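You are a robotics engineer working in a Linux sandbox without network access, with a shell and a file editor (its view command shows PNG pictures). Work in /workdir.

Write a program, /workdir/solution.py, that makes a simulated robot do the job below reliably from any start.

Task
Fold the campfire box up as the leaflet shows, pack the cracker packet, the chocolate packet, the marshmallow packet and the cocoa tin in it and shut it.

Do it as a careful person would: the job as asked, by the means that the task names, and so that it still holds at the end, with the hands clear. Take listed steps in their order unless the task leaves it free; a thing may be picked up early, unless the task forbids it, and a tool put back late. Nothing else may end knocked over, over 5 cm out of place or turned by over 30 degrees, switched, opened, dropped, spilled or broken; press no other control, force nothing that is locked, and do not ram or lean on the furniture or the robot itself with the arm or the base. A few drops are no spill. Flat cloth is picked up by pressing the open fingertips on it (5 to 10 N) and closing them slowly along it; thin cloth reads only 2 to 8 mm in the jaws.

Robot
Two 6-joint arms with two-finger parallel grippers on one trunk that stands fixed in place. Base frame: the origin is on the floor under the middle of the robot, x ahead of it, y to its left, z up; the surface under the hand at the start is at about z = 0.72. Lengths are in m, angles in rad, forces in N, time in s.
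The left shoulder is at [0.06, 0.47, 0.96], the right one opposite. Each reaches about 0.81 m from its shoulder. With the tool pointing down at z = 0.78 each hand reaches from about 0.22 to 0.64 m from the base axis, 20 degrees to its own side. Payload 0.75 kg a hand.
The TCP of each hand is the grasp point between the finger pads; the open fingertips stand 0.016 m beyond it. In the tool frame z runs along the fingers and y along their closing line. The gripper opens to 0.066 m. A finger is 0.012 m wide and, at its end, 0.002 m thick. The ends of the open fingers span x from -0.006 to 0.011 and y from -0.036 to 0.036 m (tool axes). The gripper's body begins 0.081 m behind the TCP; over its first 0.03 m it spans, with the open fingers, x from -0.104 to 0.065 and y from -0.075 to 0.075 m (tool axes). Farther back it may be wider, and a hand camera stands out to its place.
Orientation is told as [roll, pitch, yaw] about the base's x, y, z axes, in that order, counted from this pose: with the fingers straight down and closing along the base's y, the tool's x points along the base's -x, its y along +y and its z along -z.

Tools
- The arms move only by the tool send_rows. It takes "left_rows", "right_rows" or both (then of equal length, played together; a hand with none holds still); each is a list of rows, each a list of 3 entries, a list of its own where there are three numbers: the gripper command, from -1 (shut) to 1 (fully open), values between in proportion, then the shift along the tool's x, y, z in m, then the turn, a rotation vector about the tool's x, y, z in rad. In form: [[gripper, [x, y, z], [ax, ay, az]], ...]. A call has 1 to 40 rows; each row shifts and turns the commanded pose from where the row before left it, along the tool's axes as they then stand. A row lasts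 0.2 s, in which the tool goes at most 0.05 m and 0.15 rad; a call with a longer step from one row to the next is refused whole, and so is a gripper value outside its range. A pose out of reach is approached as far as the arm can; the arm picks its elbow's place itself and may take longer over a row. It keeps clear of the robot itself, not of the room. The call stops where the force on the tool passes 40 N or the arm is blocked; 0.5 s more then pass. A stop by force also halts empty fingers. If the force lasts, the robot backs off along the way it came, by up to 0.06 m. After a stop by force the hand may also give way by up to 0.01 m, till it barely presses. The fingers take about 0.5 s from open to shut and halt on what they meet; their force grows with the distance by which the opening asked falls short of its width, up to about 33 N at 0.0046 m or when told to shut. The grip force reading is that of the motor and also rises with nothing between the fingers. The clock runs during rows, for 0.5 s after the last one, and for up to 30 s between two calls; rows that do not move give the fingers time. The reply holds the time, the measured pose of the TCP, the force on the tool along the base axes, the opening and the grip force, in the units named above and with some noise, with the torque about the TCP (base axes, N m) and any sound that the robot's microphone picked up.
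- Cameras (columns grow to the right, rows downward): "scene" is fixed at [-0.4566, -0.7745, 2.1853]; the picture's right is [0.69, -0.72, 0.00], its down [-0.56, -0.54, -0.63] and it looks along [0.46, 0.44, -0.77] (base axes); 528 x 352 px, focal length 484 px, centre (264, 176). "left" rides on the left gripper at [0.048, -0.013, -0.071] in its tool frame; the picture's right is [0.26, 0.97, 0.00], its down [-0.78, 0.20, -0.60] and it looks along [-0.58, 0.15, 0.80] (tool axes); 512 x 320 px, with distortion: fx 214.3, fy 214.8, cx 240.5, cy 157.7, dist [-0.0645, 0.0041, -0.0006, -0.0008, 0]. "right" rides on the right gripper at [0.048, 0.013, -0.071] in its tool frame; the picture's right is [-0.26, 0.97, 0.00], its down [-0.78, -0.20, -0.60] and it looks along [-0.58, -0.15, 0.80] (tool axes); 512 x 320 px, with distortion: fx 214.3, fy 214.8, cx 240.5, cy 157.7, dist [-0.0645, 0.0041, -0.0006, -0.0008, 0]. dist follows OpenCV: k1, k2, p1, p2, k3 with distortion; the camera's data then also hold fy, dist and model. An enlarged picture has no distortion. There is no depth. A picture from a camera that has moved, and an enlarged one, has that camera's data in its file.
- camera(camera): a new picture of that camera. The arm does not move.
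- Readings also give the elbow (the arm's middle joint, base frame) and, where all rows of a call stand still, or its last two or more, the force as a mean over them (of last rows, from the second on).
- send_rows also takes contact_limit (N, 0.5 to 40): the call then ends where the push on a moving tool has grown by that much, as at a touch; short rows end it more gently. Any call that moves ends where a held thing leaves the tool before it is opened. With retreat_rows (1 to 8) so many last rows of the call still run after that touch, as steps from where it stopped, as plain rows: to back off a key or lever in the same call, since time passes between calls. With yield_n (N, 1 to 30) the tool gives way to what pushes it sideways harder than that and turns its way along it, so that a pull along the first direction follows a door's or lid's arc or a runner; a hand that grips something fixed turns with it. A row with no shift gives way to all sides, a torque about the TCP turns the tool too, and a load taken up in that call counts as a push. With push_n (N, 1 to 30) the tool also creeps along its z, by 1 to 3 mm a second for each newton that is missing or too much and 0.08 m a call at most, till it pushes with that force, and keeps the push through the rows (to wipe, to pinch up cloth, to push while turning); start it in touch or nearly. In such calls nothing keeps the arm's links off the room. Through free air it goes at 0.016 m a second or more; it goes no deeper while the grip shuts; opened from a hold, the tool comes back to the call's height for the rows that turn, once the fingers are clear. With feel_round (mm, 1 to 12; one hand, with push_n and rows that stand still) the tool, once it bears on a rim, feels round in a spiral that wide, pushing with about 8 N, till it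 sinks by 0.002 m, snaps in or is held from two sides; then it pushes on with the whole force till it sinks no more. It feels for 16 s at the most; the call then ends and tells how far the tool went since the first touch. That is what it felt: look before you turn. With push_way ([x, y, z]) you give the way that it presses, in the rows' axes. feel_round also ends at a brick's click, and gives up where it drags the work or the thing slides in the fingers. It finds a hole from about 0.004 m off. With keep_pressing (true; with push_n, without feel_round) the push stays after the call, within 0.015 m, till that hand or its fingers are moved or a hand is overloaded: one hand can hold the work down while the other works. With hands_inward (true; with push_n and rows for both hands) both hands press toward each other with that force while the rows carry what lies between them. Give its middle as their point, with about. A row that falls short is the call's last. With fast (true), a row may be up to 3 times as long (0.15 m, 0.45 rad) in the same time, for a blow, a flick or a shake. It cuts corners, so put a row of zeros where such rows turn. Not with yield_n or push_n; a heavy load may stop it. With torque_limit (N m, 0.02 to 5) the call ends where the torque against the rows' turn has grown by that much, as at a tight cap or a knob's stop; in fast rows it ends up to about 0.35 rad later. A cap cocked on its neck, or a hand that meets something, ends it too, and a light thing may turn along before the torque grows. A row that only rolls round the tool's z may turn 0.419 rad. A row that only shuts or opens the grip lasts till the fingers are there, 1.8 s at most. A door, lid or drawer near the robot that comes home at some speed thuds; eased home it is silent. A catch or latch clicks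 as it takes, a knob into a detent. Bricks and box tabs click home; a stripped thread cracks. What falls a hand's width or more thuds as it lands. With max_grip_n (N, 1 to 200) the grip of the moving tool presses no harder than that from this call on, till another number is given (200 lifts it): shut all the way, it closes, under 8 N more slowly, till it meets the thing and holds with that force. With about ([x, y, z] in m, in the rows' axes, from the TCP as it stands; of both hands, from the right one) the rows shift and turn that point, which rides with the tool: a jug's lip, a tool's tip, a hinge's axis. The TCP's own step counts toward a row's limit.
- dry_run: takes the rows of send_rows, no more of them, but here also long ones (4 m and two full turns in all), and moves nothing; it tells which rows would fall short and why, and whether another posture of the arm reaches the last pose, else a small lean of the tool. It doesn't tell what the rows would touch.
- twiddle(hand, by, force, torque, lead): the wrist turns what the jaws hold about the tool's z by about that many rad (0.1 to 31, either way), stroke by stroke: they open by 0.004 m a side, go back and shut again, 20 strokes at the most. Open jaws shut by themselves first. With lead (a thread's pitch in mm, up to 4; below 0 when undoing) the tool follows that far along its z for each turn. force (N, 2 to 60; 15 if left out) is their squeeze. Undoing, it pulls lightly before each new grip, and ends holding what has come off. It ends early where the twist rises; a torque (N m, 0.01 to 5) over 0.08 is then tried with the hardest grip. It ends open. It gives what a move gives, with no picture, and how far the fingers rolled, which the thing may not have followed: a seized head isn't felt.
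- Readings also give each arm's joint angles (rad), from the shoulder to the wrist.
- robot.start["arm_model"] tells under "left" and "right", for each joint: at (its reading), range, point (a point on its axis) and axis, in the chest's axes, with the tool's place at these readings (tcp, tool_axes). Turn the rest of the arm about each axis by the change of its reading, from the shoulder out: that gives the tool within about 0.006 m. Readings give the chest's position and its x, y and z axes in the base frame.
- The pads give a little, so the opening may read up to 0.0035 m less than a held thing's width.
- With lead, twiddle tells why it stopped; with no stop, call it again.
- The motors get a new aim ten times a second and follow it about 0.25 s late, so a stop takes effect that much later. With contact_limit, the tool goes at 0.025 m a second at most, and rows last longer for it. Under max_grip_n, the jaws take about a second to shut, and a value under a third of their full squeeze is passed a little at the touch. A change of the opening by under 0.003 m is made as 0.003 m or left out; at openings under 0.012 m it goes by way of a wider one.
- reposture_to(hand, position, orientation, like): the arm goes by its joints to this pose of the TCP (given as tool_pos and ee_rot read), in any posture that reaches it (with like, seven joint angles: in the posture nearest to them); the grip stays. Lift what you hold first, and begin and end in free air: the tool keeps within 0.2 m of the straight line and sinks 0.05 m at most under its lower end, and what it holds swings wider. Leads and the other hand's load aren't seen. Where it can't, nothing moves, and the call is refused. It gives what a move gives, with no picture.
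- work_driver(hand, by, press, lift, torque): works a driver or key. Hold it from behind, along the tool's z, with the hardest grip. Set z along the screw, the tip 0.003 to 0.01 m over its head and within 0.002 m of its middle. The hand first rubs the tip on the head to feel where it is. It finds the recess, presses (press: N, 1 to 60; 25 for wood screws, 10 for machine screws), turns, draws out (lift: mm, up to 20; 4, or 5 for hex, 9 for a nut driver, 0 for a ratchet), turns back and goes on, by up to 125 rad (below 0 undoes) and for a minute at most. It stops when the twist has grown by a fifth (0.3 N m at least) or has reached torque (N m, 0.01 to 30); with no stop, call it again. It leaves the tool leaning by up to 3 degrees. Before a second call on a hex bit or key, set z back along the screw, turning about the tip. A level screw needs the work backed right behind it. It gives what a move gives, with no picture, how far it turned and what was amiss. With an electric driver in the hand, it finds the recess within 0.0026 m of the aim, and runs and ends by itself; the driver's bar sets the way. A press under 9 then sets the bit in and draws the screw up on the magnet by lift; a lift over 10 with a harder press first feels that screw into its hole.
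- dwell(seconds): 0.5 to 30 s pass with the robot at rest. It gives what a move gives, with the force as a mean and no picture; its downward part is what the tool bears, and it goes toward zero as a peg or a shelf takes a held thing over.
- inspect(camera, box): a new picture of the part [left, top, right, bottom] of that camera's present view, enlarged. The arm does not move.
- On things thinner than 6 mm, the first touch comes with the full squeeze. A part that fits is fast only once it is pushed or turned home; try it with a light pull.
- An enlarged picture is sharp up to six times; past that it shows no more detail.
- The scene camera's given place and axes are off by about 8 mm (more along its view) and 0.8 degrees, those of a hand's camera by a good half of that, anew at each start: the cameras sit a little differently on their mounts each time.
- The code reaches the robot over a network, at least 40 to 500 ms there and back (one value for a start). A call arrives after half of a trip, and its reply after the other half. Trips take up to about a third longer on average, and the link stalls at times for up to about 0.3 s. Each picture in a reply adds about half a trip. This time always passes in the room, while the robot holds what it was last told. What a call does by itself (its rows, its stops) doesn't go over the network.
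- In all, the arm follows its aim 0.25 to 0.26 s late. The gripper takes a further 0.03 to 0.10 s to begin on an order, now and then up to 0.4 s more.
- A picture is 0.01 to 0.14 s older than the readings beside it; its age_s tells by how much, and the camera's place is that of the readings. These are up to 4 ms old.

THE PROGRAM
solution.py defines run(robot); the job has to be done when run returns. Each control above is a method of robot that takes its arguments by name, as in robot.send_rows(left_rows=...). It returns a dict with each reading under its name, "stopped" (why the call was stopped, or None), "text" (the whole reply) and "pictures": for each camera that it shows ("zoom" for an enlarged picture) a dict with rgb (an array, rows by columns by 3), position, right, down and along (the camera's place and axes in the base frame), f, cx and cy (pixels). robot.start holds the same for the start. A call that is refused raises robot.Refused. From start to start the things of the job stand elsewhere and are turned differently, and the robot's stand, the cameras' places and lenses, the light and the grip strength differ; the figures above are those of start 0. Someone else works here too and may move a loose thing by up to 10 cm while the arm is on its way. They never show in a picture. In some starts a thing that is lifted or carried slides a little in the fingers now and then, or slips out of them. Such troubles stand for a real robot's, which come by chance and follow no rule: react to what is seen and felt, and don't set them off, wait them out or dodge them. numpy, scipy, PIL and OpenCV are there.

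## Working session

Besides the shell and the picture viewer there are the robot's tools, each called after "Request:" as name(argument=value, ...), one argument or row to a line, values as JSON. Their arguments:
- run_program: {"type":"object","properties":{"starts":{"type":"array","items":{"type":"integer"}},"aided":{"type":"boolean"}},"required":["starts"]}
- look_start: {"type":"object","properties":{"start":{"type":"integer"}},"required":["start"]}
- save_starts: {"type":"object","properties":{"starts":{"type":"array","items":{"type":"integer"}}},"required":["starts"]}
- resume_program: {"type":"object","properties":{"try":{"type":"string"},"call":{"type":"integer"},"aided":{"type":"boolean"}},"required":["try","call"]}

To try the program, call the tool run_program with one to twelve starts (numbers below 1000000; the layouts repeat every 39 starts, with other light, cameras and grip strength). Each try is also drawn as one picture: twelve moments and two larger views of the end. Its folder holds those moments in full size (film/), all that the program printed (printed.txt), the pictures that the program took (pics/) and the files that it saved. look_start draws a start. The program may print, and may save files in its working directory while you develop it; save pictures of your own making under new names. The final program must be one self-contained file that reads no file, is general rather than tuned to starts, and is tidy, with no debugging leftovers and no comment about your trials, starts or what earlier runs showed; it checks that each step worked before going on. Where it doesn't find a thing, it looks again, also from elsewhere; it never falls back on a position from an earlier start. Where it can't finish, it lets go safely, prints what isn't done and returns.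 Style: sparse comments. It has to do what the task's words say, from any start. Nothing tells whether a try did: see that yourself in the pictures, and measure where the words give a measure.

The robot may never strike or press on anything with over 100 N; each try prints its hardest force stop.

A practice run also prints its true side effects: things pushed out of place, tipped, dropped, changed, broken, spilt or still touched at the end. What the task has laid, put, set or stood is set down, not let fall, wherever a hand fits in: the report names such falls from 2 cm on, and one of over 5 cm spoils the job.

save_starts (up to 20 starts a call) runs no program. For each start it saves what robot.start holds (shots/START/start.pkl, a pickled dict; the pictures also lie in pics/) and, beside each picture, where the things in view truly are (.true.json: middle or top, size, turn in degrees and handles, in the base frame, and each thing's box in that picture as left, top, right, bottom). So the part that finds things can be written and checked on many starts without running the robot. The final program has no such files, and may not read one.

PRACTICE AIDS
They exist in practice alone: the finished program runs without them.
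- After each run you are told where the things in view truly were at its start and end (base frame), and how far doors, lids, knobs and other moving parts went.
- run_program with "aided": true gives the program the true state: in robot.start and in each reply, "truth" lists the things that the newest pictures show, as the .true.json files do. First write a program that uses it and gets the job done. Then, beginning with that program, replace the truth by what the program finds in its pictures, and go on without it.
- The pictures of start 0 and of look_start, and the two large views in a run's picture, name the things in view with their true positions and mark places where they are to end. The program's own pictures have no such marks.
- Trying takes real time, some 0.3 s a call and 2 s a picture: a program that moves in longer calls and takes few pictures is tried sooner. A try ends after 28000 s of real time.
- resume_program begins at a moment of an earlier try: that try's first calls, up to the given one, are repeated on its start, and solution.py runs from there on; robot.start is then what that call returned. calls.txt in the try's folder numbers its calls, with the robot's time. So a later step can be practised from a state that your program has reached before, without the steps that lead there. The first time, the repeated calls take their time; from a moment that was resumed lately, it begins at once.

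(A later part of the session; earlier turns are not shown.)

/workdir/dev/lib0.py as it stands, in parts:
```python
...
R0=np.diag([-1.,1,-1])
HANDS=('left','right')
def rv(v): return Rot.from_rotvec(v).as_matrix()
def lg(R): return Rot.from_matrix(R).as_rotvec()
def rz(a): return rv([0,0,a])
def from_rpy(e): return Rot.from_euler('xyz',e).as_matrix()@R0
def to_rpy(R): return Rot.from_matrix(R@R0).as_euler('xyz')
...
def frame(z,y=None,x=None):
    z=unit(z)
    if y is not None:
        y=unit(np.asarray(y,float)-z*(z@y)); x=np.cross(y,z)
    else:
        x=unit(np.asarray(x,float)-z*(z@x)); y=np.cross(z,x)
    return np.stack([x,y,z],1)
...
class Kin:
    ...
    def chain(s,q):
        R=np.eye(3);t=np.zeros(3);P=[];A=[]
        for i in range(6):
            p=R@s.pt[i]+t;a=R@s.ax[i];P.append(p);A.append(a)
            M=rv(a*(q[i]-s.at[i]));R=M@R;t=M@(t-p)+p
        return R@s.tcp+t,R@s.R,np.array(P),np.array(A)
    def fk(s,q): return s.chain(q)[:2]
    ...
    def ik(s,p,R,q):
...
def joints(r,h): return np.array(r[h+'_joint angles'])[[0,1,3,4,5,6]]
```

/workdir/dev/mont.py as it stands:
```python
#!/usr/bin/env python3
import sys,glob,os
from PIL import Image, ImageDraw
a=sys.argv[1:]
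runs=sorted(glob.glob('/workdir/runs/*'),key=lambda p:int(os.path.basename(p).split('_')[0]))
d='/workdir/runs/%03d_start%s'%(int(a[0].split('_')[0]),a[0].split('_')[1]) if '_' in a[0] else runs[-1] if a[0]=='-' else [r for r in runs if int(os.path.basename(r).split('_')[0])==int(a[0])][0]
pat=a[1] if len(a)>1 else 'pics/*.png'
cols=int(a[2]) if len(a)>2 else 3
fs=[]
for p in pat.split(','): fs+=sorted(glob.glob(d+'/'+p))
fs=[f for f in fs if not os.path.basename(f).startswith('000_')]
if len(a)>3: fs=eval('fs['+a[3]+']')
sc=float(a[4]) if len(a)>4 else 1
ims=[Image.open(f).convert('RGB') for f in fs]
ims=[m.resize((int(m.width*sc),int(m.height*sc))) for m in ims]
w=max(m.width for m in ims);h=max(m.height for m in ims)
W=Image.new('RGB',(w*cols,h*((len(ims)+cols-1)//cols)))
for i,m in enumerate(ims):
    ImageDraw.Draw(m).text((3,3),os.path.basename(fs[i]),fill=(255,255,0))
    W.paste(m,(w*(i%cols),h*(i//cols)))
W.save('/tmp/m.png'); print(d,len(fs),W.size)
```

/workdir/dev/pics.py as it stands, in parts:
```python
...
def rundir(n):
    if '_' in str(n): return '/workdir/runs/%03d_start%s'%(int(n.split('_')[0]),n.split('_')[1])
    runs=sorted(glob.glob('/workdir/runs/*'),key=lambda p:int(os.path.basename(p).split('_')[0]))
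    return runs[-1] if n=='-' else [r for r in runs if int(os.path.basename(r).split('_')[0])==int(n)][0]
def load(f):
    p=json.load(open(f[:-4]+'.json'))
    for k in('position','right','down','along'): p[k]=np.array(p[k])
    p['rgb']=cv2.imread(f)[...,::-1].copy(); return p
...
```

```bash
cd /workdir
cat > dev/lib1.py <<'E'
import numpy as np,re
from lib0 import rv,lg,rz,from_rpy,to_rpy,unit,frame,R0,HANDS,Kin,joints
TIP=np.array([0.0,0,0.016])
class Arm:
    def __init__(s,name,start):
        s.name=name; s.K=Kin(start['arm_model'][name],np.array(start['chest position']))
        s.way=np.zeros(6); s.grip=1.; s.off=np.zeros(6); s.read(start); s.sync()
    def read(s,r):
        h=s.name
        s.q=s.K.ik(np.array(r[h+'_tool_pos']),from_rpy(r[h+'_ee_rot']),joints(r,h))[0]
        s.F=np.array(r.get(h+'_mean force',r[h+'_ft_force'])); s.open=r[h+'_opening']
    def lead(s,q,way):
        p,R,P,A=s.K.chain(q); G=-np.cross(A,p-0.12*R[:,2]-P)[:,2]
        return 1e-3*(G*[0,-38,-37,-30,-65,0]+way*(np.abs(G)*[0,29,27,0,0,0]+[2.5,0,0,3,3,3]))
    def sync(s):
        s.aim=s.q.copy(); s.cmd=s.K.fk(s.q+s.lead(s.q,s.way))
    def tip(s,q=None):
        p,R=s.K.fk((s.q if q is None else q)+s.off); return p+R@TIP,R
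    def solve(s,P,R,q): 
        t,e=s.K.ik(P-R@TIP,R,q+s.off)
        if e>2e-3: print('IK miss',s.name,P.round(3),round(e,4))
        return t-s.off
    def line(s,pts,v=0.03,w=0.09):
        p,R=s.tip(s.aim); g=s.grip; out=[]
        for t in pts:
            q=np.array(t[0],float) if t[0] is not None else p; Q=t[1] if len(t)>1 and t[1] is not None else R
            if len(t)>2: g=t[2]
            a=lg(R.T@Q); n=int(max(1,np.ceil(np.linalg.norm(q-p)/v),np.ceil(np.linalg.norm(a)/w)))
            out+=[(p+(q-p)*k/n,R@rv(a*k/n),g) for k in range(1,n+1)]; p,R=q,Q
        return out
    def rows(s,path):
        out=[];s.trace=[(s.aim,s.way,s.cmd)]
        for P,R,g in path:
            q=s.solve(P,R,s.aim); s.way=np.clip(s.way+(q-s.aim)/0.002,-1,1); s.aim=q
            p1,R1=s.K.fk(q+s.lead(q,s.way)); p0,Q0=s.cmd
            out.append([float(g),(Q0.T@(p1-p0)).tolist(),lg(Q0.T@R1).tolist()]); s.cmd=(p1,R1); s.grip=g
            s.trace.append((s.aim,s.way,s.cmd))
        return out
class Rig:
    def __init__(s,robot):
        s.robot=robot; s.r=robot.start; s.log=[]
        import pickle,os
        st=robot.start
        if 'arm_model' not in st: st=dict(st,arm_model=pickle.load(open('/workdir/shots/0/start.pkl','rb'))['arm_model'])
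        s.arm={h:Arm(h,st) for h in HANDS}; s.scene=robot.start.get('pictures',{}).get('scene')
    def take(s,r):
        s.r=r
        for a in s.arm.values(): a.read(r)
        s.note=[l for l in r['text'].split('\n') if not l.startswith(('left_','right_','left joints','right joints','chest','clock','stops so'))]
        if s.note: print('  NOTE',[n[:170] for n in s.note])
    def repost(s,h,P,R,**k):
        a=s.arm[h]; p=P-R@TIP; q0=a.q
        s.take(s.robot.reposture_to(hand=h,position=[float(v) for v in p],orientation=[float(v) for v in to_rpy(R)],**k))
        a.way=np.clip((a.q-q0)/0.002,-1,1); a.sync()
    def play(s,paths,**opt):
        n=max(len(v) for v in paths.values())
        for i in range(0,n,40):
            kw={h+'_rows':s.arm[h].rows((w+[w[-1]]*n)[i:min(n,i+40)]) for h,w in paths.items()}
            s.take(s.robot.send_rows(**kw,**opt))
            t=s.r['text']
            if s.r['stopped'] or 'out of reach' in t:
                m=re.search(r'row (\d+)',s.r['stopped'] or t)
                for h in paths:
                    a=s.arm[h]
                    if m: a.way=a.trace[min(int(m.group(1)),len(a.trace)-1)][1]
                    a.sync()
                return False
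        return True
    def go(s,v=0.03,w=0.09,sync=True,opt={},**pts):
        for h in pts:
            if sync: s.arm[h].sync()
        return s.play({h:s.arm[h].line(p,v,w) for h,p in pts.items()},**opt)
    def down(s,h): return (s.arm[h].cmd[1].T@[0,0,-1.]).tolist()
    def angles(s):
        return ' '.join(sorted(f"{''.join(w[0] for w in t['name'].split()[2:])}={t['now']:.0f}" for t in s.r.get('truth',[]) if abs(t.get('now',0))>0.5))
    def truth(s): return {t['name'].replace('campfire ',''):t for t in s.r.get('truth',[])}
    def boxframe(s):
        b=s.truth()['box']; s.c=np.array([*b['centre'][:2],0.72]); s.B=rz(np.radians(b['yaw']))
    def W(s,x,y,z): return s.c+s.B@np.array([x,y,z])/1000
    def show(s,tag='',hs=HANDS):
        f=lambda v,k=1000:' '.join('%.1f'%(x*k) for x in v)
        o=f"{s.r['clock']:.0f} {tag}"
        for h in hs:
            a=s.arm[h];p,R=a.tip();q,Q=a.tip(a.aim)
            o+=f" {h[0]}[{f(s.B.T@(p-s.c))}] e[{f(s.B.T@(p-q))}] F[{f(s.B.T@a.F,1)}] o{a.open*1000:.1f}"
        b=s.truth().get('box')
        print(o,s.angles(),'box[%s] %.0f %.0f'%(f(s.B.T@(b['centre']-s.c)),b['yaw'],b['tilt']) if b else '')
    def zoom(s,P,size=0.2):
        if s.scene is None: s.scene=s.robot.camera(camera='scene')['pictures']['scene']
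        c=s.scene
        d=np.array(P)-c['position'];z=d@c['along'];u=d@c['right']/z*c['f']+c['cx'];v=d@c['down']/z*c['f']+c['cy'];r=size/2/z*c['f']
        return s.robot.inspect(camera='scene',box=[int(max(0,u-1.5*r)),int(max(0,v-r)),int(min(528,u+1.5*r)),int(min(352,v+r))])['pictures']['zoom']
E
cat > solution.py <<'E'
import sys; sys.path.insert(0,'/workdir/dev')
from lib1 import *
def run(robot):
    g=Rig(robot); g.boxframe(); W=g.W; B=g.B; L=g.arm['left']; Z=[0,0,0]
    Rh=B@frame([0.2,0.7,-1],x=[0,-1,0])
    Rs=B@frame([0.4,-0.55,-1],y=[1,0,0]); 
    if Rs[1,0]<0: Rs=Rs@rz(np.pi)
    g.go(left=[(None,None,-1)]*3,right=[(None,None,-1)]*3)
    g.repost('left',W(-160,20,120),Rs);g.repost('right',W(0,-50,100),Rh)
    g.go(right=[(W(0,-50,25),Rh)],left=[(W(-160,20,25),Rs)],v=0.02); g.show('above')
    g.go(right=[(W(0,-50,-10),Rh)],v=0.005,opt=dict(contact_limit=4)); g.show('touch',['right'])
    g.take(robot.send_rows(right_rows=[[-1,Z,Z]]*5,push_n=15,push_way=g.down('right'),keep_pressing=True)); g.show('press',['right'])
    g.go(left=[(W(-160,20,-10),Rs)],v=0.005,opt=dict(contact_limit=4)); g.show('touch')
    z0=(L.tip()[0][2]-0.72)*1000
    for x in (-152,-144,-138,-132,-126):
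        g.go(left=[(W(x,20,z0-1),Rs)],v=0.004,sync=False); g.show('slide',['left'])
    g.zoom(W(-130,10,10),0.12)
    for a in (5,10,15,20,30,45,60,75,90):
        r=np.radians(a)
        g.go(left=[(W(-91.5-36*np.cos(r),20,z0+40*np.sin(r)),Rs)],v=0.005,sync=False); g.show(f'arc{a}',['left'])
        if a in(20,90): g.zoom(W(-100,0,20),0.25)
    g.go(left=[(W(-150,20,40),Rs)],v=0.005); g.show('rel',['left'])
    for x,z in ((-70,35),(-55,30),(-45,20)):
        g.go(left=[(W(-130,20,z0+25),Rs),(W(x,20,z0+z-5),Rs)],v=0.008); g.show('push',['left'])
        g.zoom(W(-100,0,20),0.25)
        g.go(left=[(W(-100,20,40),Rs),(W(-150,20,35),Rs)],v=0.008); g.show('rel',['left'])
    g.take(robot.dwell(seconds=30)); g.show('dw')
E
```

```text
(no output)
```

Request:
run_program(
  starts=[13],
  aided=true,
)

```text
start 13: the program ran to its end; ended at 80 s after 35 calls; force stops 0; side effects: campfire is still touched; picture: runs/012_start13/film.png
truly, at the start (base frame, m): campfire box middle [0.466, 0.004, 0.721], turned -3.0 degrees; cracker packet middle [0.642, -0.325, 0.734], turned 53.0 degrees; campfire box inside top [0.466, 0.006, 0.723], turned -3.0 degrees; chocolate packet middle [0.383, -0.306, 0.729], turned -78.0 degrees; marshmallow packet middle [0.656, 0.338, 0.734], turned -101.0 degrees; cocoa tin middle [0.354, 0.445, 0.734], turned -46.0 degrees; campfire box left front ear middle [0.344, -0.102, 0.721], turned to -0.0 degrees (shut 90.0, open 0.0); campfire box inner wall middle [0.457, -0.164, 0.721], turned to -0.0 degrees (shut 90.0, open 0.0); campfire box wall top middle [0.459, -0.136, 0.721], turned to -0.0 degrees (shut 90.0, open 0.0); campfire box front wall middle [0.46, -0.107, 0.721], turned to -0.0 degrees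 (shut 90.0, open 0.0); campfire box left back ear middle [0.356, 0.122, 0.721], turned to 0.0 degrees (shut 90.0, open 0.0); campfire box left side middle [0.35, 0.01, 0.721], turned to 0.0 degrees (shut 90.0, open 0.0); campfire box left lid wing middle [0.372, 0.231, 0.721], turned to 0.0 degrees (shut 90.0, open 0.0); campfire box right front ear middle [0.577, -0.114, 0.721], turned to -0.0 degrees (shut 90.0, open 0.0); campfire box back wall middle [0.472, 0.116, 0.721], turned to -0.0 degrees (shut 90.0, open 0.0); campfire box lid middle [0.478, 0.222, 0.721], turned to 0.0 degrees (shut 90.0, open 0.0)
truly, at the end (base frame, m): campfire box middle [0.474, 0.012, 0.721], turned -3.0 degrees; cracker packet middle [0.642, -0.325, 0.734], turned 53.0 degrees; campfire box inside top [0.474, 0.014, 0.723], turned -3.0 degrees; chocolate packet middle [0.383, -0.306, 0.729], turned -78.0 degrees; marshmallow packet middle [0.656, 0.338, 0.734], turned -101.0 degrees; cocoa tin middle [0.354, 0.445, 0.734], turned -46.0 degrees; campfire box front wall middle [0.468, -0.1, 0.722], turned to 0.0 degrees (shut 90.0, open 0.0); campfire box left side middle [0.357, 0.018, 0.722], turned to 0.0 degrees (shut 90.0, open 0.0); campfire box wall top middle [0.467, -0.128, 0.722], turned to -0.0 degrees (shut 90.0, open 0.0); campfire box left back ear middle [0.363, 0.129, 0.722], turned to 0.0 degrees (shut 90.0, open 0.0); campfire box inner wall middle [0.465, -0.156, 0.722], turned to -0.0 degrees (shut 90.0, open 0.0); campfire box left front ear middle [0.352, -0.094, 0.722], turned to 0.0 degrees (shut 90.0, open 0.0); campfire box right side middle [0.59, 0.006, 0.722], turned to 0.0 degrees (shut 90.0, open 0.0); campfire box right front ear middle [0.584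, -0.106, 0.722], turned to 0.0 degrees (shut 90.0, open 0.0); campfire box back wall middle [0.479, 0.124, 0.721], turned to 0.0 degrees (shut 90.0, open 0.0); campfire box left lid wing middle [0.378, 0.239, 0.722], turned to 0.0 degrees (shut 90.0, open 0.0)
truly, parts that move: campfire box left front ear turns from 90 (shut) to 0 (open) degrees: -0 at the start, -0 to -0 on the way, 0 at the end; campfire box inner wall turns from 90 (shut) to 0 (open) degrees: -0 at the start, -0 to -0 on the way, -0 at the end; campfire box wall top turns from 90 (shut) to 0 (open) degrees: -0 at the start, -0 to -0 on the way, -0 at the end; campfire box front wall turns from 90 (shut) to 0 (open) degrees: -0 at the start, -0 to -0 on the way, 0 at the end; campfire box left back ear turns from 90 (shut) to 0 (open) degrees: 0 at the start, 0 to 0 on the way, 0 at the end; campfire box left side turns from 90 (shut) to 0 (open) degrees: 0 at the start, 0 to 0 on the way, 0 at the end; campfire box left lid wing turns from 90 (shut) to 0 (open) degrees: 0 at the start, 0 to 0 on the way, 0 at the end; campfire box right front ear turns from 90 (shut) to 0 (open) degrees: -0 at the start, -0 to -0 on the way, 0 at the end
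 1.0] -3 0
  NOTE ["left hand out of reach, approached as far as the arm can: row 1 (row 1: the arm can't take that pose from this posture; short by 0.004 m and 0.017 rad)"]
24 arc30 l[-128.4 18.8 31.4] e[0.0 0.0 0.0] F[1.5 -3.2 -4.7] o0.0  box[6.6 7.4 1.0] -3 0
  NOTE ["left hand out of reach, approached as far as the arm can: row 1 (row 1: the arm can't take that pose from this posture; short by 0.004 m and 0.0 rad)"]
25 arc45 l[-128.3 18.5 32.4] e[0.0 0.0 0.0] F[2.4 -5.0 -6.7] o0.0  box[6.6 7.4 1.0] -3 0
  NOTE ["left hand out of reach, approached as far as the arm can: row 1 (row 1: the arm can't take that pose from this posture; short by 0.003 m and 0.0 rad)"]
26 arc60 l[-127.8 18.4 33.3] e[0.0 0.0 0.0] F[3.0 -4.9 -7.1] o0.0  box[6.6 7.4 1.0] -3 0
  NOTE ["left hand out of reach, approached as far as the arm can: row 2 (row 2: the arm can't take that pose from this posture; short by 0.006 m and 0.017 rad)"]
27 arc75 l[-125.2 19.1 36.0] e[0.0 0.0 0.0] F[2.1 -5.3 -6.1] o0.0  box[6.6 7.4 1.0] -3 0
31 arc90 l[-94.2 20.9 59.7] e[-2.7 0.9 -1.8] F[0.3 -0.3 -5.4] o0.0  box[6.6 7.4 1.0] -3 0
  NOTE ['left hand out of reach, approached as far as the arm can: row 11 (row 11: joint 4 at its end (1 is at the shoulder); short by 0.007 m and 0.017 rad)']
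34 rel l[-139.6 21.9 43.0] e[0.0 0.0 0.0] F[3.7 -4.9 -4.5] o0.0  box[6.6 7.4 1.0] -3 0
37 push l[-69.9 19.8 52.8] e[0.1 -0.2 1.3] F[-4.6 4.7 2.5] o0.0  box[6.6 7.4 1.0] -3 0
40 rel l[-150.1 20.8 33.7] e[-0.1 0.8 -1.3] F[7.0 -4.7 -6.3] o0.0  box[6.6 7.4 1.0] -3 0
  NOTE ['left hand out of reach, approached as far as the arm can: row 1 (row 1: joint 4 at its end (1 is at the shoulder); short by 0.012 m and 0.035 rad)']
41 push l[-150.2 20.9 33.8] e[0.0 0.0 0.0] F[5.0 -3.6 -6.0] o0.0  box[6.6 7.4 1.0] -3 0
45 rel l[-152.5 23.4 31.8] e[-2.5 3.4 -3.2] F[4.7 -6.0 -4.8] o0.0  box[6.6 8.4 1.0] -3 0
  NOTE ['left hand out of reach, approached as far as the arm can: row 1 (row 1: joint 4 at its end (1 is at the shoulder); short by 0.011 m and 0.035 rad)']
46 push l[-152.7 23.0 32.2] e[0.0 0.0 0.0] F[3.4 -4.9 -4.4] o0.0  box[6.6 8.4 1.0] -3 0
  NOTE ['left hand out of reach, approached as far as the arm can: row 13 (row 13: joint 4 at its end (1 is at the shoulder); short by 0.009 m and 0.017 rad)']
49 rel l[-139.9 23.0 32.9] e[0.0 0.0 0.0] F[7.3 -2.3 -6.7] o0.0  box[6.6 8.4 1.0] -3 0
80 dw l[-140.1 22.1 37.1] e[-0.2 -0.9 4.3] F[5.2 0.1 -4.5] o0.0 r[8.5 -42.3 11.0] e[7.0 7.6 -0.3] F[-5.1 -5.4 16.7] o0.0  box[7.6 8.4 1.0] -3 0
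```

```bash
cd /workdir; d=$(ls -d runs/* | tail -1); head -16 $d/printed.txt | cut -c1-220; dev/mont.py - 'pics/*.png' 3
```

```text
9 above l[-156.9 17.4 27.7] e[3.1 -2.6 2.7] F[-0.6 1.1 2.0] o0.0 r[1.0 -50.0 24.1] e[1.0 -0.0 -0.9] F[-4.3 -3.9 2.6] o0.0  box[0.0 0.0 1.0] -3 0
  NOTE ["stopped in row 5 (right hand): the force on the tool changed by as much as was asked; the commanded pose now lies on the row's line, as far along as the tool got"]
11 touch r[1.5 -49.9 11.3] e[0.0 0.0 0.0] F[-0.0 2.1 -0.1] o0.0  box[0.9 1.1 1.0] -3 0
12 press r[6.2 -44.6 11.0] e[4.7 5.4 -0.3] F[-6.2 -6.5 12.6] o0.0  box[5.7 6.3 1.0] -3 0
  NOTE ["stopped in row 3 (left hand): the force on the tool changed by as much as was asked; the commanded pose now lies on the row's line, as far along as the tool got"]
14 touch l[-157.9 17.8 21.5] e[0.0 0.0 0.0] F[2.4 -4.0 -4.2] o0.0 r[6.4 -44.5 11.0] e[4.9 5.5 -0.3] F[-7.6 -7.7 17.0] o0.0  box[5.7 6.3 1.0] -3 0
15 slide l[-151.3 22.6 21.1] e[0.7 2.6 0.6] F[-1.9 -0.1 -0.6] o0.0  box[5.7 6.3 1.0] -3 0
16 slide l[-142.7 22.0 24.5] e[1.3 2.0 4.0] F[-2.1 2.3 2.5] o0.0  box[5.7 6.3 1.0] -3 0
17 slide l[-135.6 20.2 27.9] e[2.4 0.2 7.4] F[-3.6 3.2 4.6] o0.0  box[5.6 7.3 1.0] -3 0
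18 slide l[-129.6 20.2 28.2] e[2.4 0.2 7.7] F[-3.5 2.0 4.8] o0.0  box[5.6 7.3 1.0] -3 0
  NOTE ["left hand out of reach, approached as far as the arm can: row 1 (row 1: the arm can't take that pose from this posture; short by 0.004 m and 0.0 rad)"]
19 slide l[-129.5 20.0 28.2] e[0.0 0.0 0.0] F[-2.7 2.6 4.4] o0.0  box[5.6 7.3 1.0] -3 0
  NOTE ["left hand out of reach, approached as far as the arm can: row 1 (row 1: the arm can't take that pose from this posture; short by 0.004 m and 0.017 rad)"]
20 arc5 l[-129.4 19.9 28.3] e[0.0 0.0 0.0] F[-3.5 2.4 4.2] o0.0  box[5.6 7.3 1.0] -3 0
21 arc10 l[-129.4 19.9 27.8] e[-2.4 -0.1 -0.6] F[-3.0 2.2 2.9] o0.0  box[5.6 7.3 1.0] -3 0
22 arc15 l[-128.7 18.9 31.1] e[-2.4 -1.1 -0.8] F[2.5 -4.5 -5.6] o0.0  box[6.6 7.4 1.0] -3 0
/workdir/runs/012_start13 6 (1584, 704)
```

View /tmp/m.png

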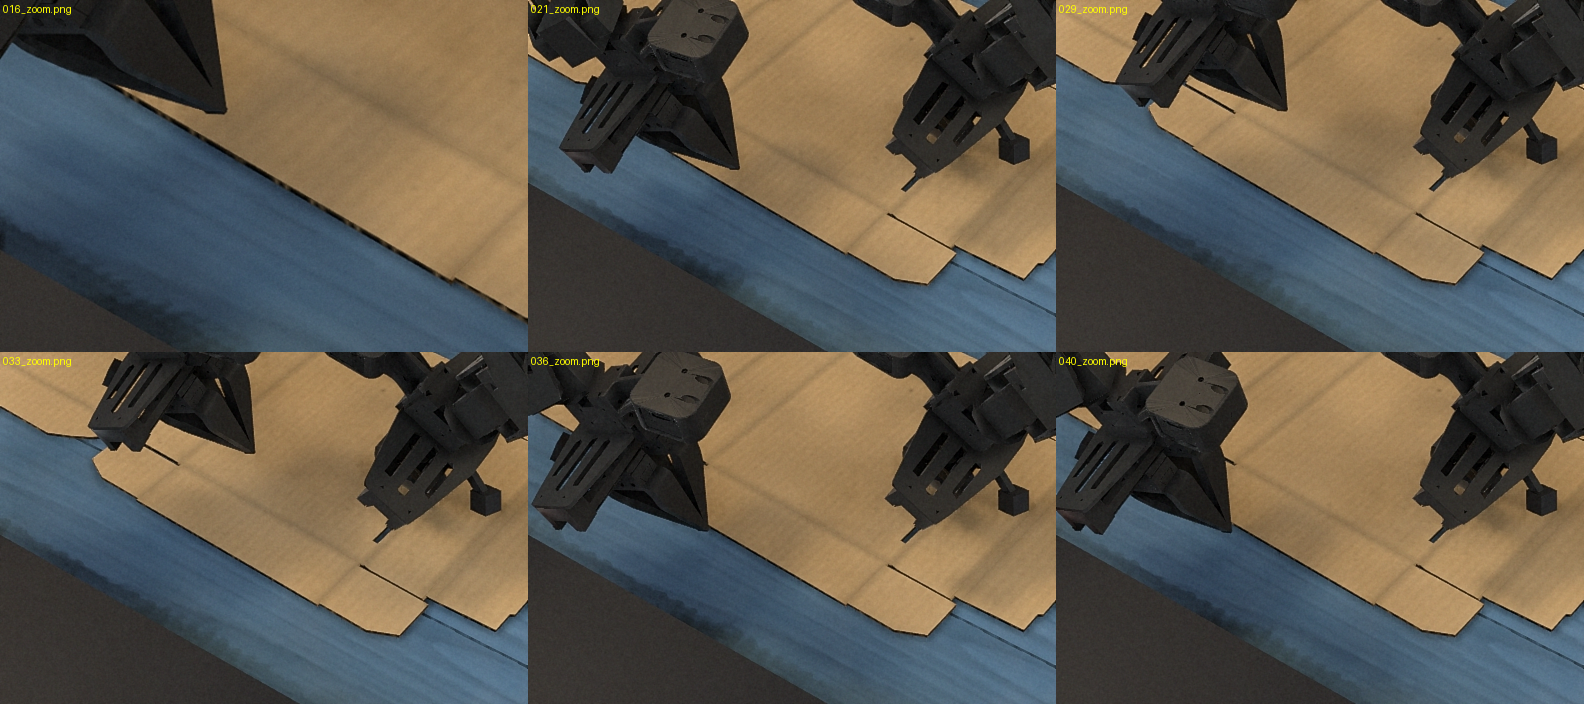

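```bash
cd /workdir
cat > solution.py <<'E'
import sys; sys.path.insert(0,'/workdir/dev')
from lib1 import *
def run(robot):
    g=Rig(robot); g.boxframe(); W=g.W; B=g.B; L=g.arm['left']; Z=[0,0,0]
    Rh=B@frame([0.1,0.35,-1],x=[0,-1,0])
    Rs=B@frame([0.35,0,-1],x=[0,1,0]); 
    g.go(left=[(None,None,-1)]*3,right=[(None,None,-1)]*3)
    g.repost('left',W(-160,30,120),Rs);g.repost('right',W(0,-60,100),Rh)
    g.go(right=[(W(0,-60,25),Rh)],left=[(W(-160,30,25),Rs)],v=0.02); g.show('above'); print(L.q,g.arm['right'].q)
    g.go(right=[(W(0,-60,-10),Rh)],v=0.005,opt=dict(contact_limit=4)); g.show('touch',['right'])
    g.take(robot.send_rows(right_rows=[[-1,Z,Z]]*5,push_n=15,push_way=g.down('right'),keep_pressing=True)); g.show('press',['right'])
    g.boxframe()
    g.go(left=[(W(-160,30,-10),Rs)],v=0.005,opt=dict(contact_limit=4)); g.show('touch')
    z0=(L.tip()[0][2]-0.72)*1000
    for x in (-152,-144,-138,-132,-126):
        g.go(left=[(W(x,30,z0-2),Rs)],v=0.004,sync=False); g.show('slide',['left'])
    g.zoom(W(-130,10,10),0.12)
    for a in (5,10,15,20,30,45,60,75,90):
        r=np.radians(a)
        g.go(left=[(W(-91.5-36*np.cos(r),30,z0+40*np.sin(r)),Rs)],v=0.005,sync=False); g.show(f'arc{a}',['left'])
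        if a in(20,90): g.zoom(W(-100,0,20),0.25)
    g.go(left=[(W(-150,30,40),Rs)],v=0.005); g.show('rel',['left'])
    for x,z in ((-70,35),(-55,30),(-45,20)):
        g.go(left=[(W(-130,30,z0+25),Rs),(W(x,30,z0+z-5),Rs)],v=0.008); g.show('push',['left'])
        g.zoom(W(-100,0,20),0.25)
        g.go(left=[(W(-100,30,40),Rs),(W(-150,30,35),Rs)],v=0.008); g.show('rel',['left'])
    g.take(robot.dwell(seconds=30)); g.show('dw')
E
```

```text
(no output)
```

Request:
run_program(
  starts=[13],
  aided=true,
)

```text
start 13: the program ran to its end; ended at 83 s after 35 calls; force stops 0; side effects: campfire is still touched; picture: runs/013_start13/film.png
truly, at the start (base frame, m): campfire box middle [0.466, 0.004, 0.721], turned -3.0 degrees; cracker packet middle [0.642, -0.325, 0.734], turned 53.0 degrees; campfire box inside top [0.466, 0.006, 0.723], turned -3.0 degrees; chocolate packet middle [0.383, -0.306, 0.729], turned -78.0 degrees; marshmallow packet middle [0.656, 0.338, 0.734], turned -101.0 degrees; cocoa tin middle [0.354, 0.445, 0.734], turned -46.0 degrees; campfire box left front ear middle [0.344, -0.102, 0.721], turned to -0.0 degrees (shut 90.0, open 0.0); campfire box inner wall middle [0.457, -0.164, 0.721], turned to -0.0 degrees (shut 90.0, open 0.0); campfire box wall top middle [0.459, -0.136, 0.721], turned to -0.0 degrees (shut 90.0, open 0.0); campfire box front wall middle [0.46, -0.107, 0.721], turned to -0.0 degrees (shut 90.0, open 0.0); campfire box left back ear middle [0.356, 0.122, 0.721], turned to 0.0 degrees (shut 90.0, open 0.0); campfire box left side middle [0.35, 0.01, 0.721], turned to 0.0 degrees (shut 90.0, open 0.0); campfire box left lid wing middle [0.372, 0.231, 0.721], turned to 0.0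 degrees (shut 90.0, open 0.0); campfire box right front ear middle [0.577, -0.114, 0.721], turned to -0.0 degrees (shut 90.0, open 0.0); campfire box back wall middle [0.472, 0.116, 0.721], turned to -0.0 degrees (shut 90.0, open 0.0); campfire box lid middle [0.478, 0.222, 0.721], turned to 0.0 degrees (shut 90.0, open 0.0)
truly, at the end (base frame, m): campfire box middle [0.479, 0.007, 0.721], turned -3.0 degrees; cracker packet middle [0.642, -0.325, 0.734], turned 53.0 degrees; campfire box inside top [0.479, 0.009, 0.723], turned -3.0 degrees; chocolate packet middle [0.383, -0.306, 0.729], turned -78.0 degrees; marshmallow packet middle [0.656, 0.338, 0.734], turned -101.0 degrees; cocoa tin middle [0.354, 0.445, 0.734], turned -46.0 degrees; campfire box front wall middle [0.473, -0.104, 0.722], turned to 0.0 degrees (shut 90.0, open 0.0); campfire box left side middle [0.362, 0.013, 0.722], turned to 0.0 degrees (shut 90.0, open 0.0); campfire box wall top middle [0.472, -0.133, 0.722], turned to -0.0 degrees (shut 90.0, open 0.0); campfire box inner wall middle [0.471, -0.161, 0.722], turned to -0.0 degrees (shut 90.0, open 0.0); campfire box left back ear middle [0.368, 0.124, 0.722], turned to 0.0 degrees (shut 90.0, open 0.0); campfire box left front ear middle [0.357, -0.099, 0.722], turned to 0.0 degrees (shut 90.0, open 0.0); campfire box right front ear middle [0.59, -0.111, 0.722], turned to 0.3 degrees (shut 90.0, open 0.0); campfire box right side middle [0.595, 0.002, 0.722], turned to 0.0 degrees (shut 90.0, open 0.0); campfire box back wall middle [0.484, 0.119, 0.721], turned to 0.0 degrees (shut 90.0, open 0.0); campfire box right back ear middle [0.601, 0.113, 0.722], turned to 0.0 degrees (shut 90.0, open 0.0)
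truly, parts that move: campfire box left front ear turns from 90 (shut) to 0 (open) degrees: -0 at the start, -0 to -0 on the way, 0 at the end; campfire box inner wall turns from 90 (shut) to 0 (open) degrees: -0 at the start, -0 to -0 on the way, -0 at the end; campfire box wall top turns from 90 (shut) to 0 (open) degrees: -0 at the start, -0 to -0 on the way, -0 at the end; campfire box front wall turns from 90 (shut) to 0 (open) degrees: -0 at the start, -0 to -0 on the way, 0 at the end; campfire box left back ear turns from 90 (shut) to 0 (open) degrees: 0 at the start, 0 to 0 on the way, 0 at the end; campfire box left side turns from 90 (shut) to 0 (open) degrees: 0 at the start, 0 to 0 on the way, 0 at the end; campfire box left lid wing turns from 90 (shut) to 0 (open) degrees: 0 at the start, 0 to 0 on the way, 0 at the end; campfire box right front ear turns from 90 (shut) to 0 (open) degrees: -0 at the start, -0 to 0.3 on the way, 0.3 at the end
r[2.8 -58.4 7.5] e[0.0 0.0 0.0] F[0.7 1.9 0.7] o0.0  box[1.9 2.1 1.0] -3 0
11 press r[6.5 -54.6 7.1] e[3.7 3.8 -0.4] F[-5.9 -6.1 11.9] o0.0  box[5.7 6.3 1.0] -3 0
  NOTE ["stopped in row 8 (left hand): the force on the tool changed by as much as was asked; the commanded pose now lies on the row's line, as far along as the tool got"]
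13 touch l[-159.0 27.4 -1.5] e[0.0 0.0 0.0] F[-1.9 4.5 0.7] o0.0 r[1.1 -60.5 7.1] e[4.0 4.1 -0.4] F[-5.2 -5.7 16.2] o0.0  box[0.0 0.0 1.0] -3 0
14 slide l[-151.6 26.0 1.5] e[0.4 -4.0 5.0] F[-3.9 5.7 1.5] o0.0  box[0.0 0.0 1.0] -3 0
16 slide l[-144.8 25.3 2.1] e[-0.8 -4.7 5.6] F[-3.7 6.5 2.5] o0.0  box[0.0 0.0 1.0] -3 0
17 slide l[-138.1 25.2 2.2] e[-0.1 -4.8 5.7] F[-3.7 6.4 2.5] o0.0  box[0.0 0.0 1.0] -3 0
18 slide l[-131.9 25.7 1.9] e[0.1 -4.3 5.4] F[-3.0 6.3 2.9] o0.0  box[0.0 0.0 1.0] -3 0
19 slide l[-125.7 24.8 2.2] e[0.3 -5.2 5.7] F[-3.8 6.5 1.9] o0.0  box[0.0 0.0 1.0] -3 0
20 arc5 l[-126.3 27.3 5.7] e[1.1 -2.7 3.7] F[4.1 -4.7 -6.0] o0.0  box[0.0 0.0 1.0] -3 0
21 arc10 l[-126.5 26.9 8.9] e[0.4 -3.1 3.5] F[4.0 -7.4 -6.2] o0.0  box[0.0 0.0 1.0] -3 0
22 arc15 l[-127.0 27.7 11.7] e[-0.7 -2.3 2.8] F[2.2 -3.3 -6.2] o0.0  box[0.0 0.0 1.0] -3 0
23 arc20 l[-126.7 27.0 15.4] e[-1.4 -3.0 3.2] F[0.6 -1.4 -5.6] o0.0  box[0.0 0.0 1.0] -3 0
24 arc30 l[-122.8 25.4 23.2] e[-0.1 -4.6 4.7] F[-0.0 -1.6 -5.7] o0.0  box[0.0 0.0 1.0] -3 0
25 arc45 l[-116.8 25.9 31.8] e[0.1 -4.1 5.0] F[0.1 -1.9 -5.4] o0.0  box[0.0 0.0 1.0] -3 0
27 arc60 l[-109.3 25.8 38.4] e[0.2 -4.2 5.2] F[-0.3 -1.2 -4.9] o0.0  box[0.0 0.0 1.0] -3 0
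28 arc75 l[-99.8 25.9 43.2] e[1.0 -4.1 6.1] F[-3.3 7.2 2.5] o0.0  box[0.0 0.0 1.0] -3 0
29 arc90 l[-91.2 25.9 44.7] e[0.3 -4.1 6.2] F[-5.1 6.5 2.0] o0.0  box[0.0 0.0 1.0] -3 0
32 rel l[-150.0 31.5 37.7] e[0.0 1.5 -2.3] F[5.2 -8.9 -4.4] o0.0  box[-0.1 1.0 1.0] -3 0
35 push l[-73.8 26.3 31.2] e[-3.8 -3.7 2.7] F[-10.0 11.9 3.9] o0.0  box[0.9 1.1 1.0] -3 0
38 rel l[-146.4 33.8 33.8] e[3.6 3.8 -1.2] F[5.6 -7.5 -4.6] o0.0  box[0.9 1.1 1.0] -3 0
42 push l[-63.6 24.3 24.5] e[-8.6 -5.7 1.0] F[-12.5 13.3 4.6] o0.0  box[5.1 -1.7 1.0] -3 0
45 rel l[-141.2 37.6 33.4] e[8.8 7.6 -1.6] F[4.1 -7.4 -4.3] o0.0  box[5.1 -1.7 1.0] -3 0
49 push l[-46.5 30.1 13.5] e[-1.5 0.1 -0.0] F[-8.5 10.0 2.2] o0.0  box[7.1 -2.6 1.0] -3 0
53 rel l[-147.9 30.2 34.1] e[2.1 0.2 -0.9] F[4.3 -8.6 -4.8] o0.0  box[7.1 -2.6 1.0] -3 0
83 dw l[-148.0 29.4 38.3] e[2.0 -0.6 3.3] F[2.5 -4.6 -3.1] o0.0 r[9.6 -63.2 7.4] e[12.5 1.4 -0.1] F[-2.7 -5.5 16.2] o0.0  box[7.1 -2.6 1.0] -3 0
```

```bash
cd /workdir; d=$(ls -d runs/* | tail -1); head -12 $d/printed.txt | cut -c1-220; dev/mont.py - 'pics/*.png' 3
```

```text
7 above l[-158.9 31.6 25.8] e[1.1 1.6 0.8] F[0.5 -0.6 2.6] o0.0 r[-0.5 -60.6 23.6] e[-0.5 -0.6 -1.4] F[-5.7 -5.7 2.2] o0.0  box[0.0 0.0 1.0] -3 0
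[ 1.17337291  0.69477268  1.6182152  -0.46266431  0.73666841 -0.11643996] [ 0.73636823  0.84304544  1.325197    0.26945502  0.6851316  -0.9837966 ]
  NOTE ["stopped in row 6 (right hand): the force on the tool changed by as much as was asked; the commanded pose now lies on the row's line, as far along as the tool got"]
9 touch r[2.8 -58.4 7.5] e[0.0 0.0 0.0] F[0.7 1.9 0.7] o0.0  box[1.9 2.1 1.0] -3 0
11 press r[6.5 -54.6 7.1] e[3.7 3.8 -0.4] F[-5.9 -6.1 11.9] o0.0  box[5.7 6.3 1.0] -3 0
  NOTE ["stopped in row 8 (left hand): the force on the tool changed by as much as was asked; the commanded pose now lies on the row's line, as far along as the tool got"]
13 touch l[-159.0 27.4 -1.5] e[0.0 0.0 0.0] F[-1.9 4.5 0.7] o0.0 r[1.1 -60.5 7.1] e[4.0 4.1 -0.4] F[-5.2 -5.7 16.2] o0.0  box[0.0 0.0 1.0] -3 0
14 slide l[-151.6 26.0 1.5] e[0.4 -4.0 5.0] F[-3.9 5.7 1.5] o0.0  box[0.0 0.0 1.0] -3 0
16 slide l[-144.8 25.3 2.1] e[-0.8 -4.7 5.6] F[-3.7 6.5 2.5] o0.0  box[0.0 0.0 1.0] -3 0
17 slide l[-138.1 25.2 2.2] e[-0.1 -4.8 5.7] F[-3.7 6.4 2.5] o0.0  box[0.0 0.0 1.0] -3 0
18 slide l[-131.9 25.7 1.9] e[0.1 -4.3 5.4] F[-3.0 6.3 2.9] o0.0  box[0.0 0.0 1.0] -3 0
19 slide l[-125.7 24.8 2.2] e[0.3 -5.2 5.7] F[-3.8 6.5 1.9] o0.0  box[0.0 0.0 1.0] -3 0
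/workdir/runs/013_start13 6 (1584, 704)
```

View /tmp/m.png

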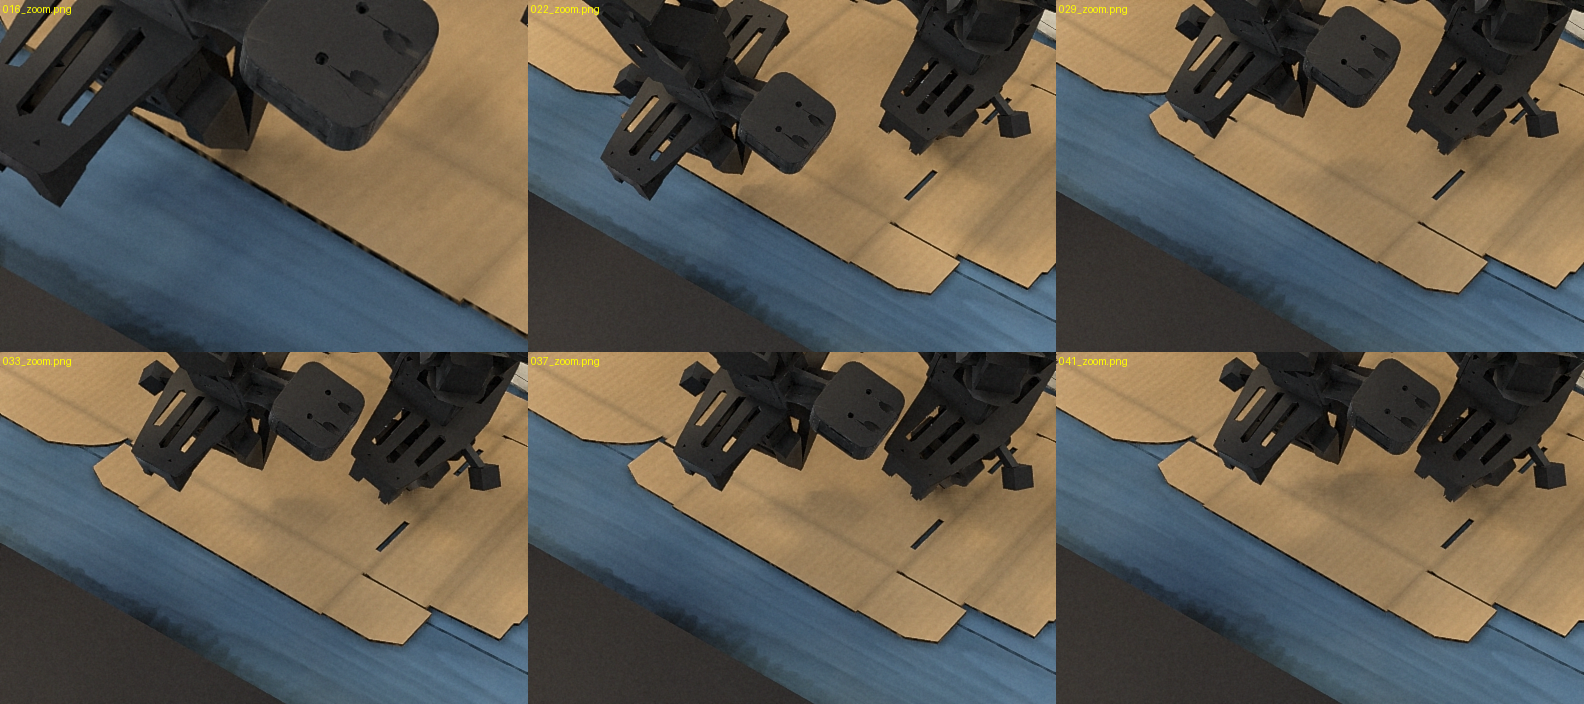

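```bash
cd /workdir
python3 - <<'E'
s=open('dev/lib1.py').read()
s=s.replace("""    def sync(s):
        s.aim=s.q.copy(); s.cmd=s.K.fk(s.q+s.lead(s.q,s.way))
""","""    def sync(s):
        s.aim=s.q.copy()
        if not s.known: s.cmd=s.K.fk(s.q+s.lead(s.q,s.way))
""").replace("s.way=np.zeros(6);","s.known=False; s.way=np.zeros(6);")
s=s.replace("""                    if m: a.way=a.trace[min(int(m.group(1)),len(a.trace)-1)][1]
                    a.sync()
                return False
""","""                    k=min(int(m.group(1)) if m else 99,len(a.trace)-1); a.way=a.trace[k][1]
                    p,R=a.K.fk(a.q); (p0,Q0),(p1,Q1)=a.trace[k-1][2],a.trace[k][2]; d=p1-p0
                    if "row's line" in t and d@d>1e-10:
                        u=(p-p0)@d/(d@d); a.cmd=(p0+u*d,Q0@rv(np.clip(u,0,1)*lg(Q0.T@Q1))); a.known=True
                    elif 'measured one' in t: a.cmd=(p,R); a.known=True
                    a.sync()
                return False
            for h in paths: s.arm[h].known=False
""")
open('dev/lib1.py','w').write(s)
E
sed -i 's/x=\[0,1,0\]); $/x=[0,-1,0])/; s/Rh=B@frame(\[0.1,0.35,-1\],x=\[0,-1,0\])/Rh=B@frame([0.1,0.35,-1],x=[0,-1,0])/; s/W(0,-60,/W(30,-70,/g' solution.py; grep -n "Rs=\|Rh=" solution.py
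```

```text
5:    Rh=B@frame([0.1,0.35,-1],x=[0,-1,0])
6:    Rs=B@frame([0.35,0,-1],x=[0,-1,0])
```

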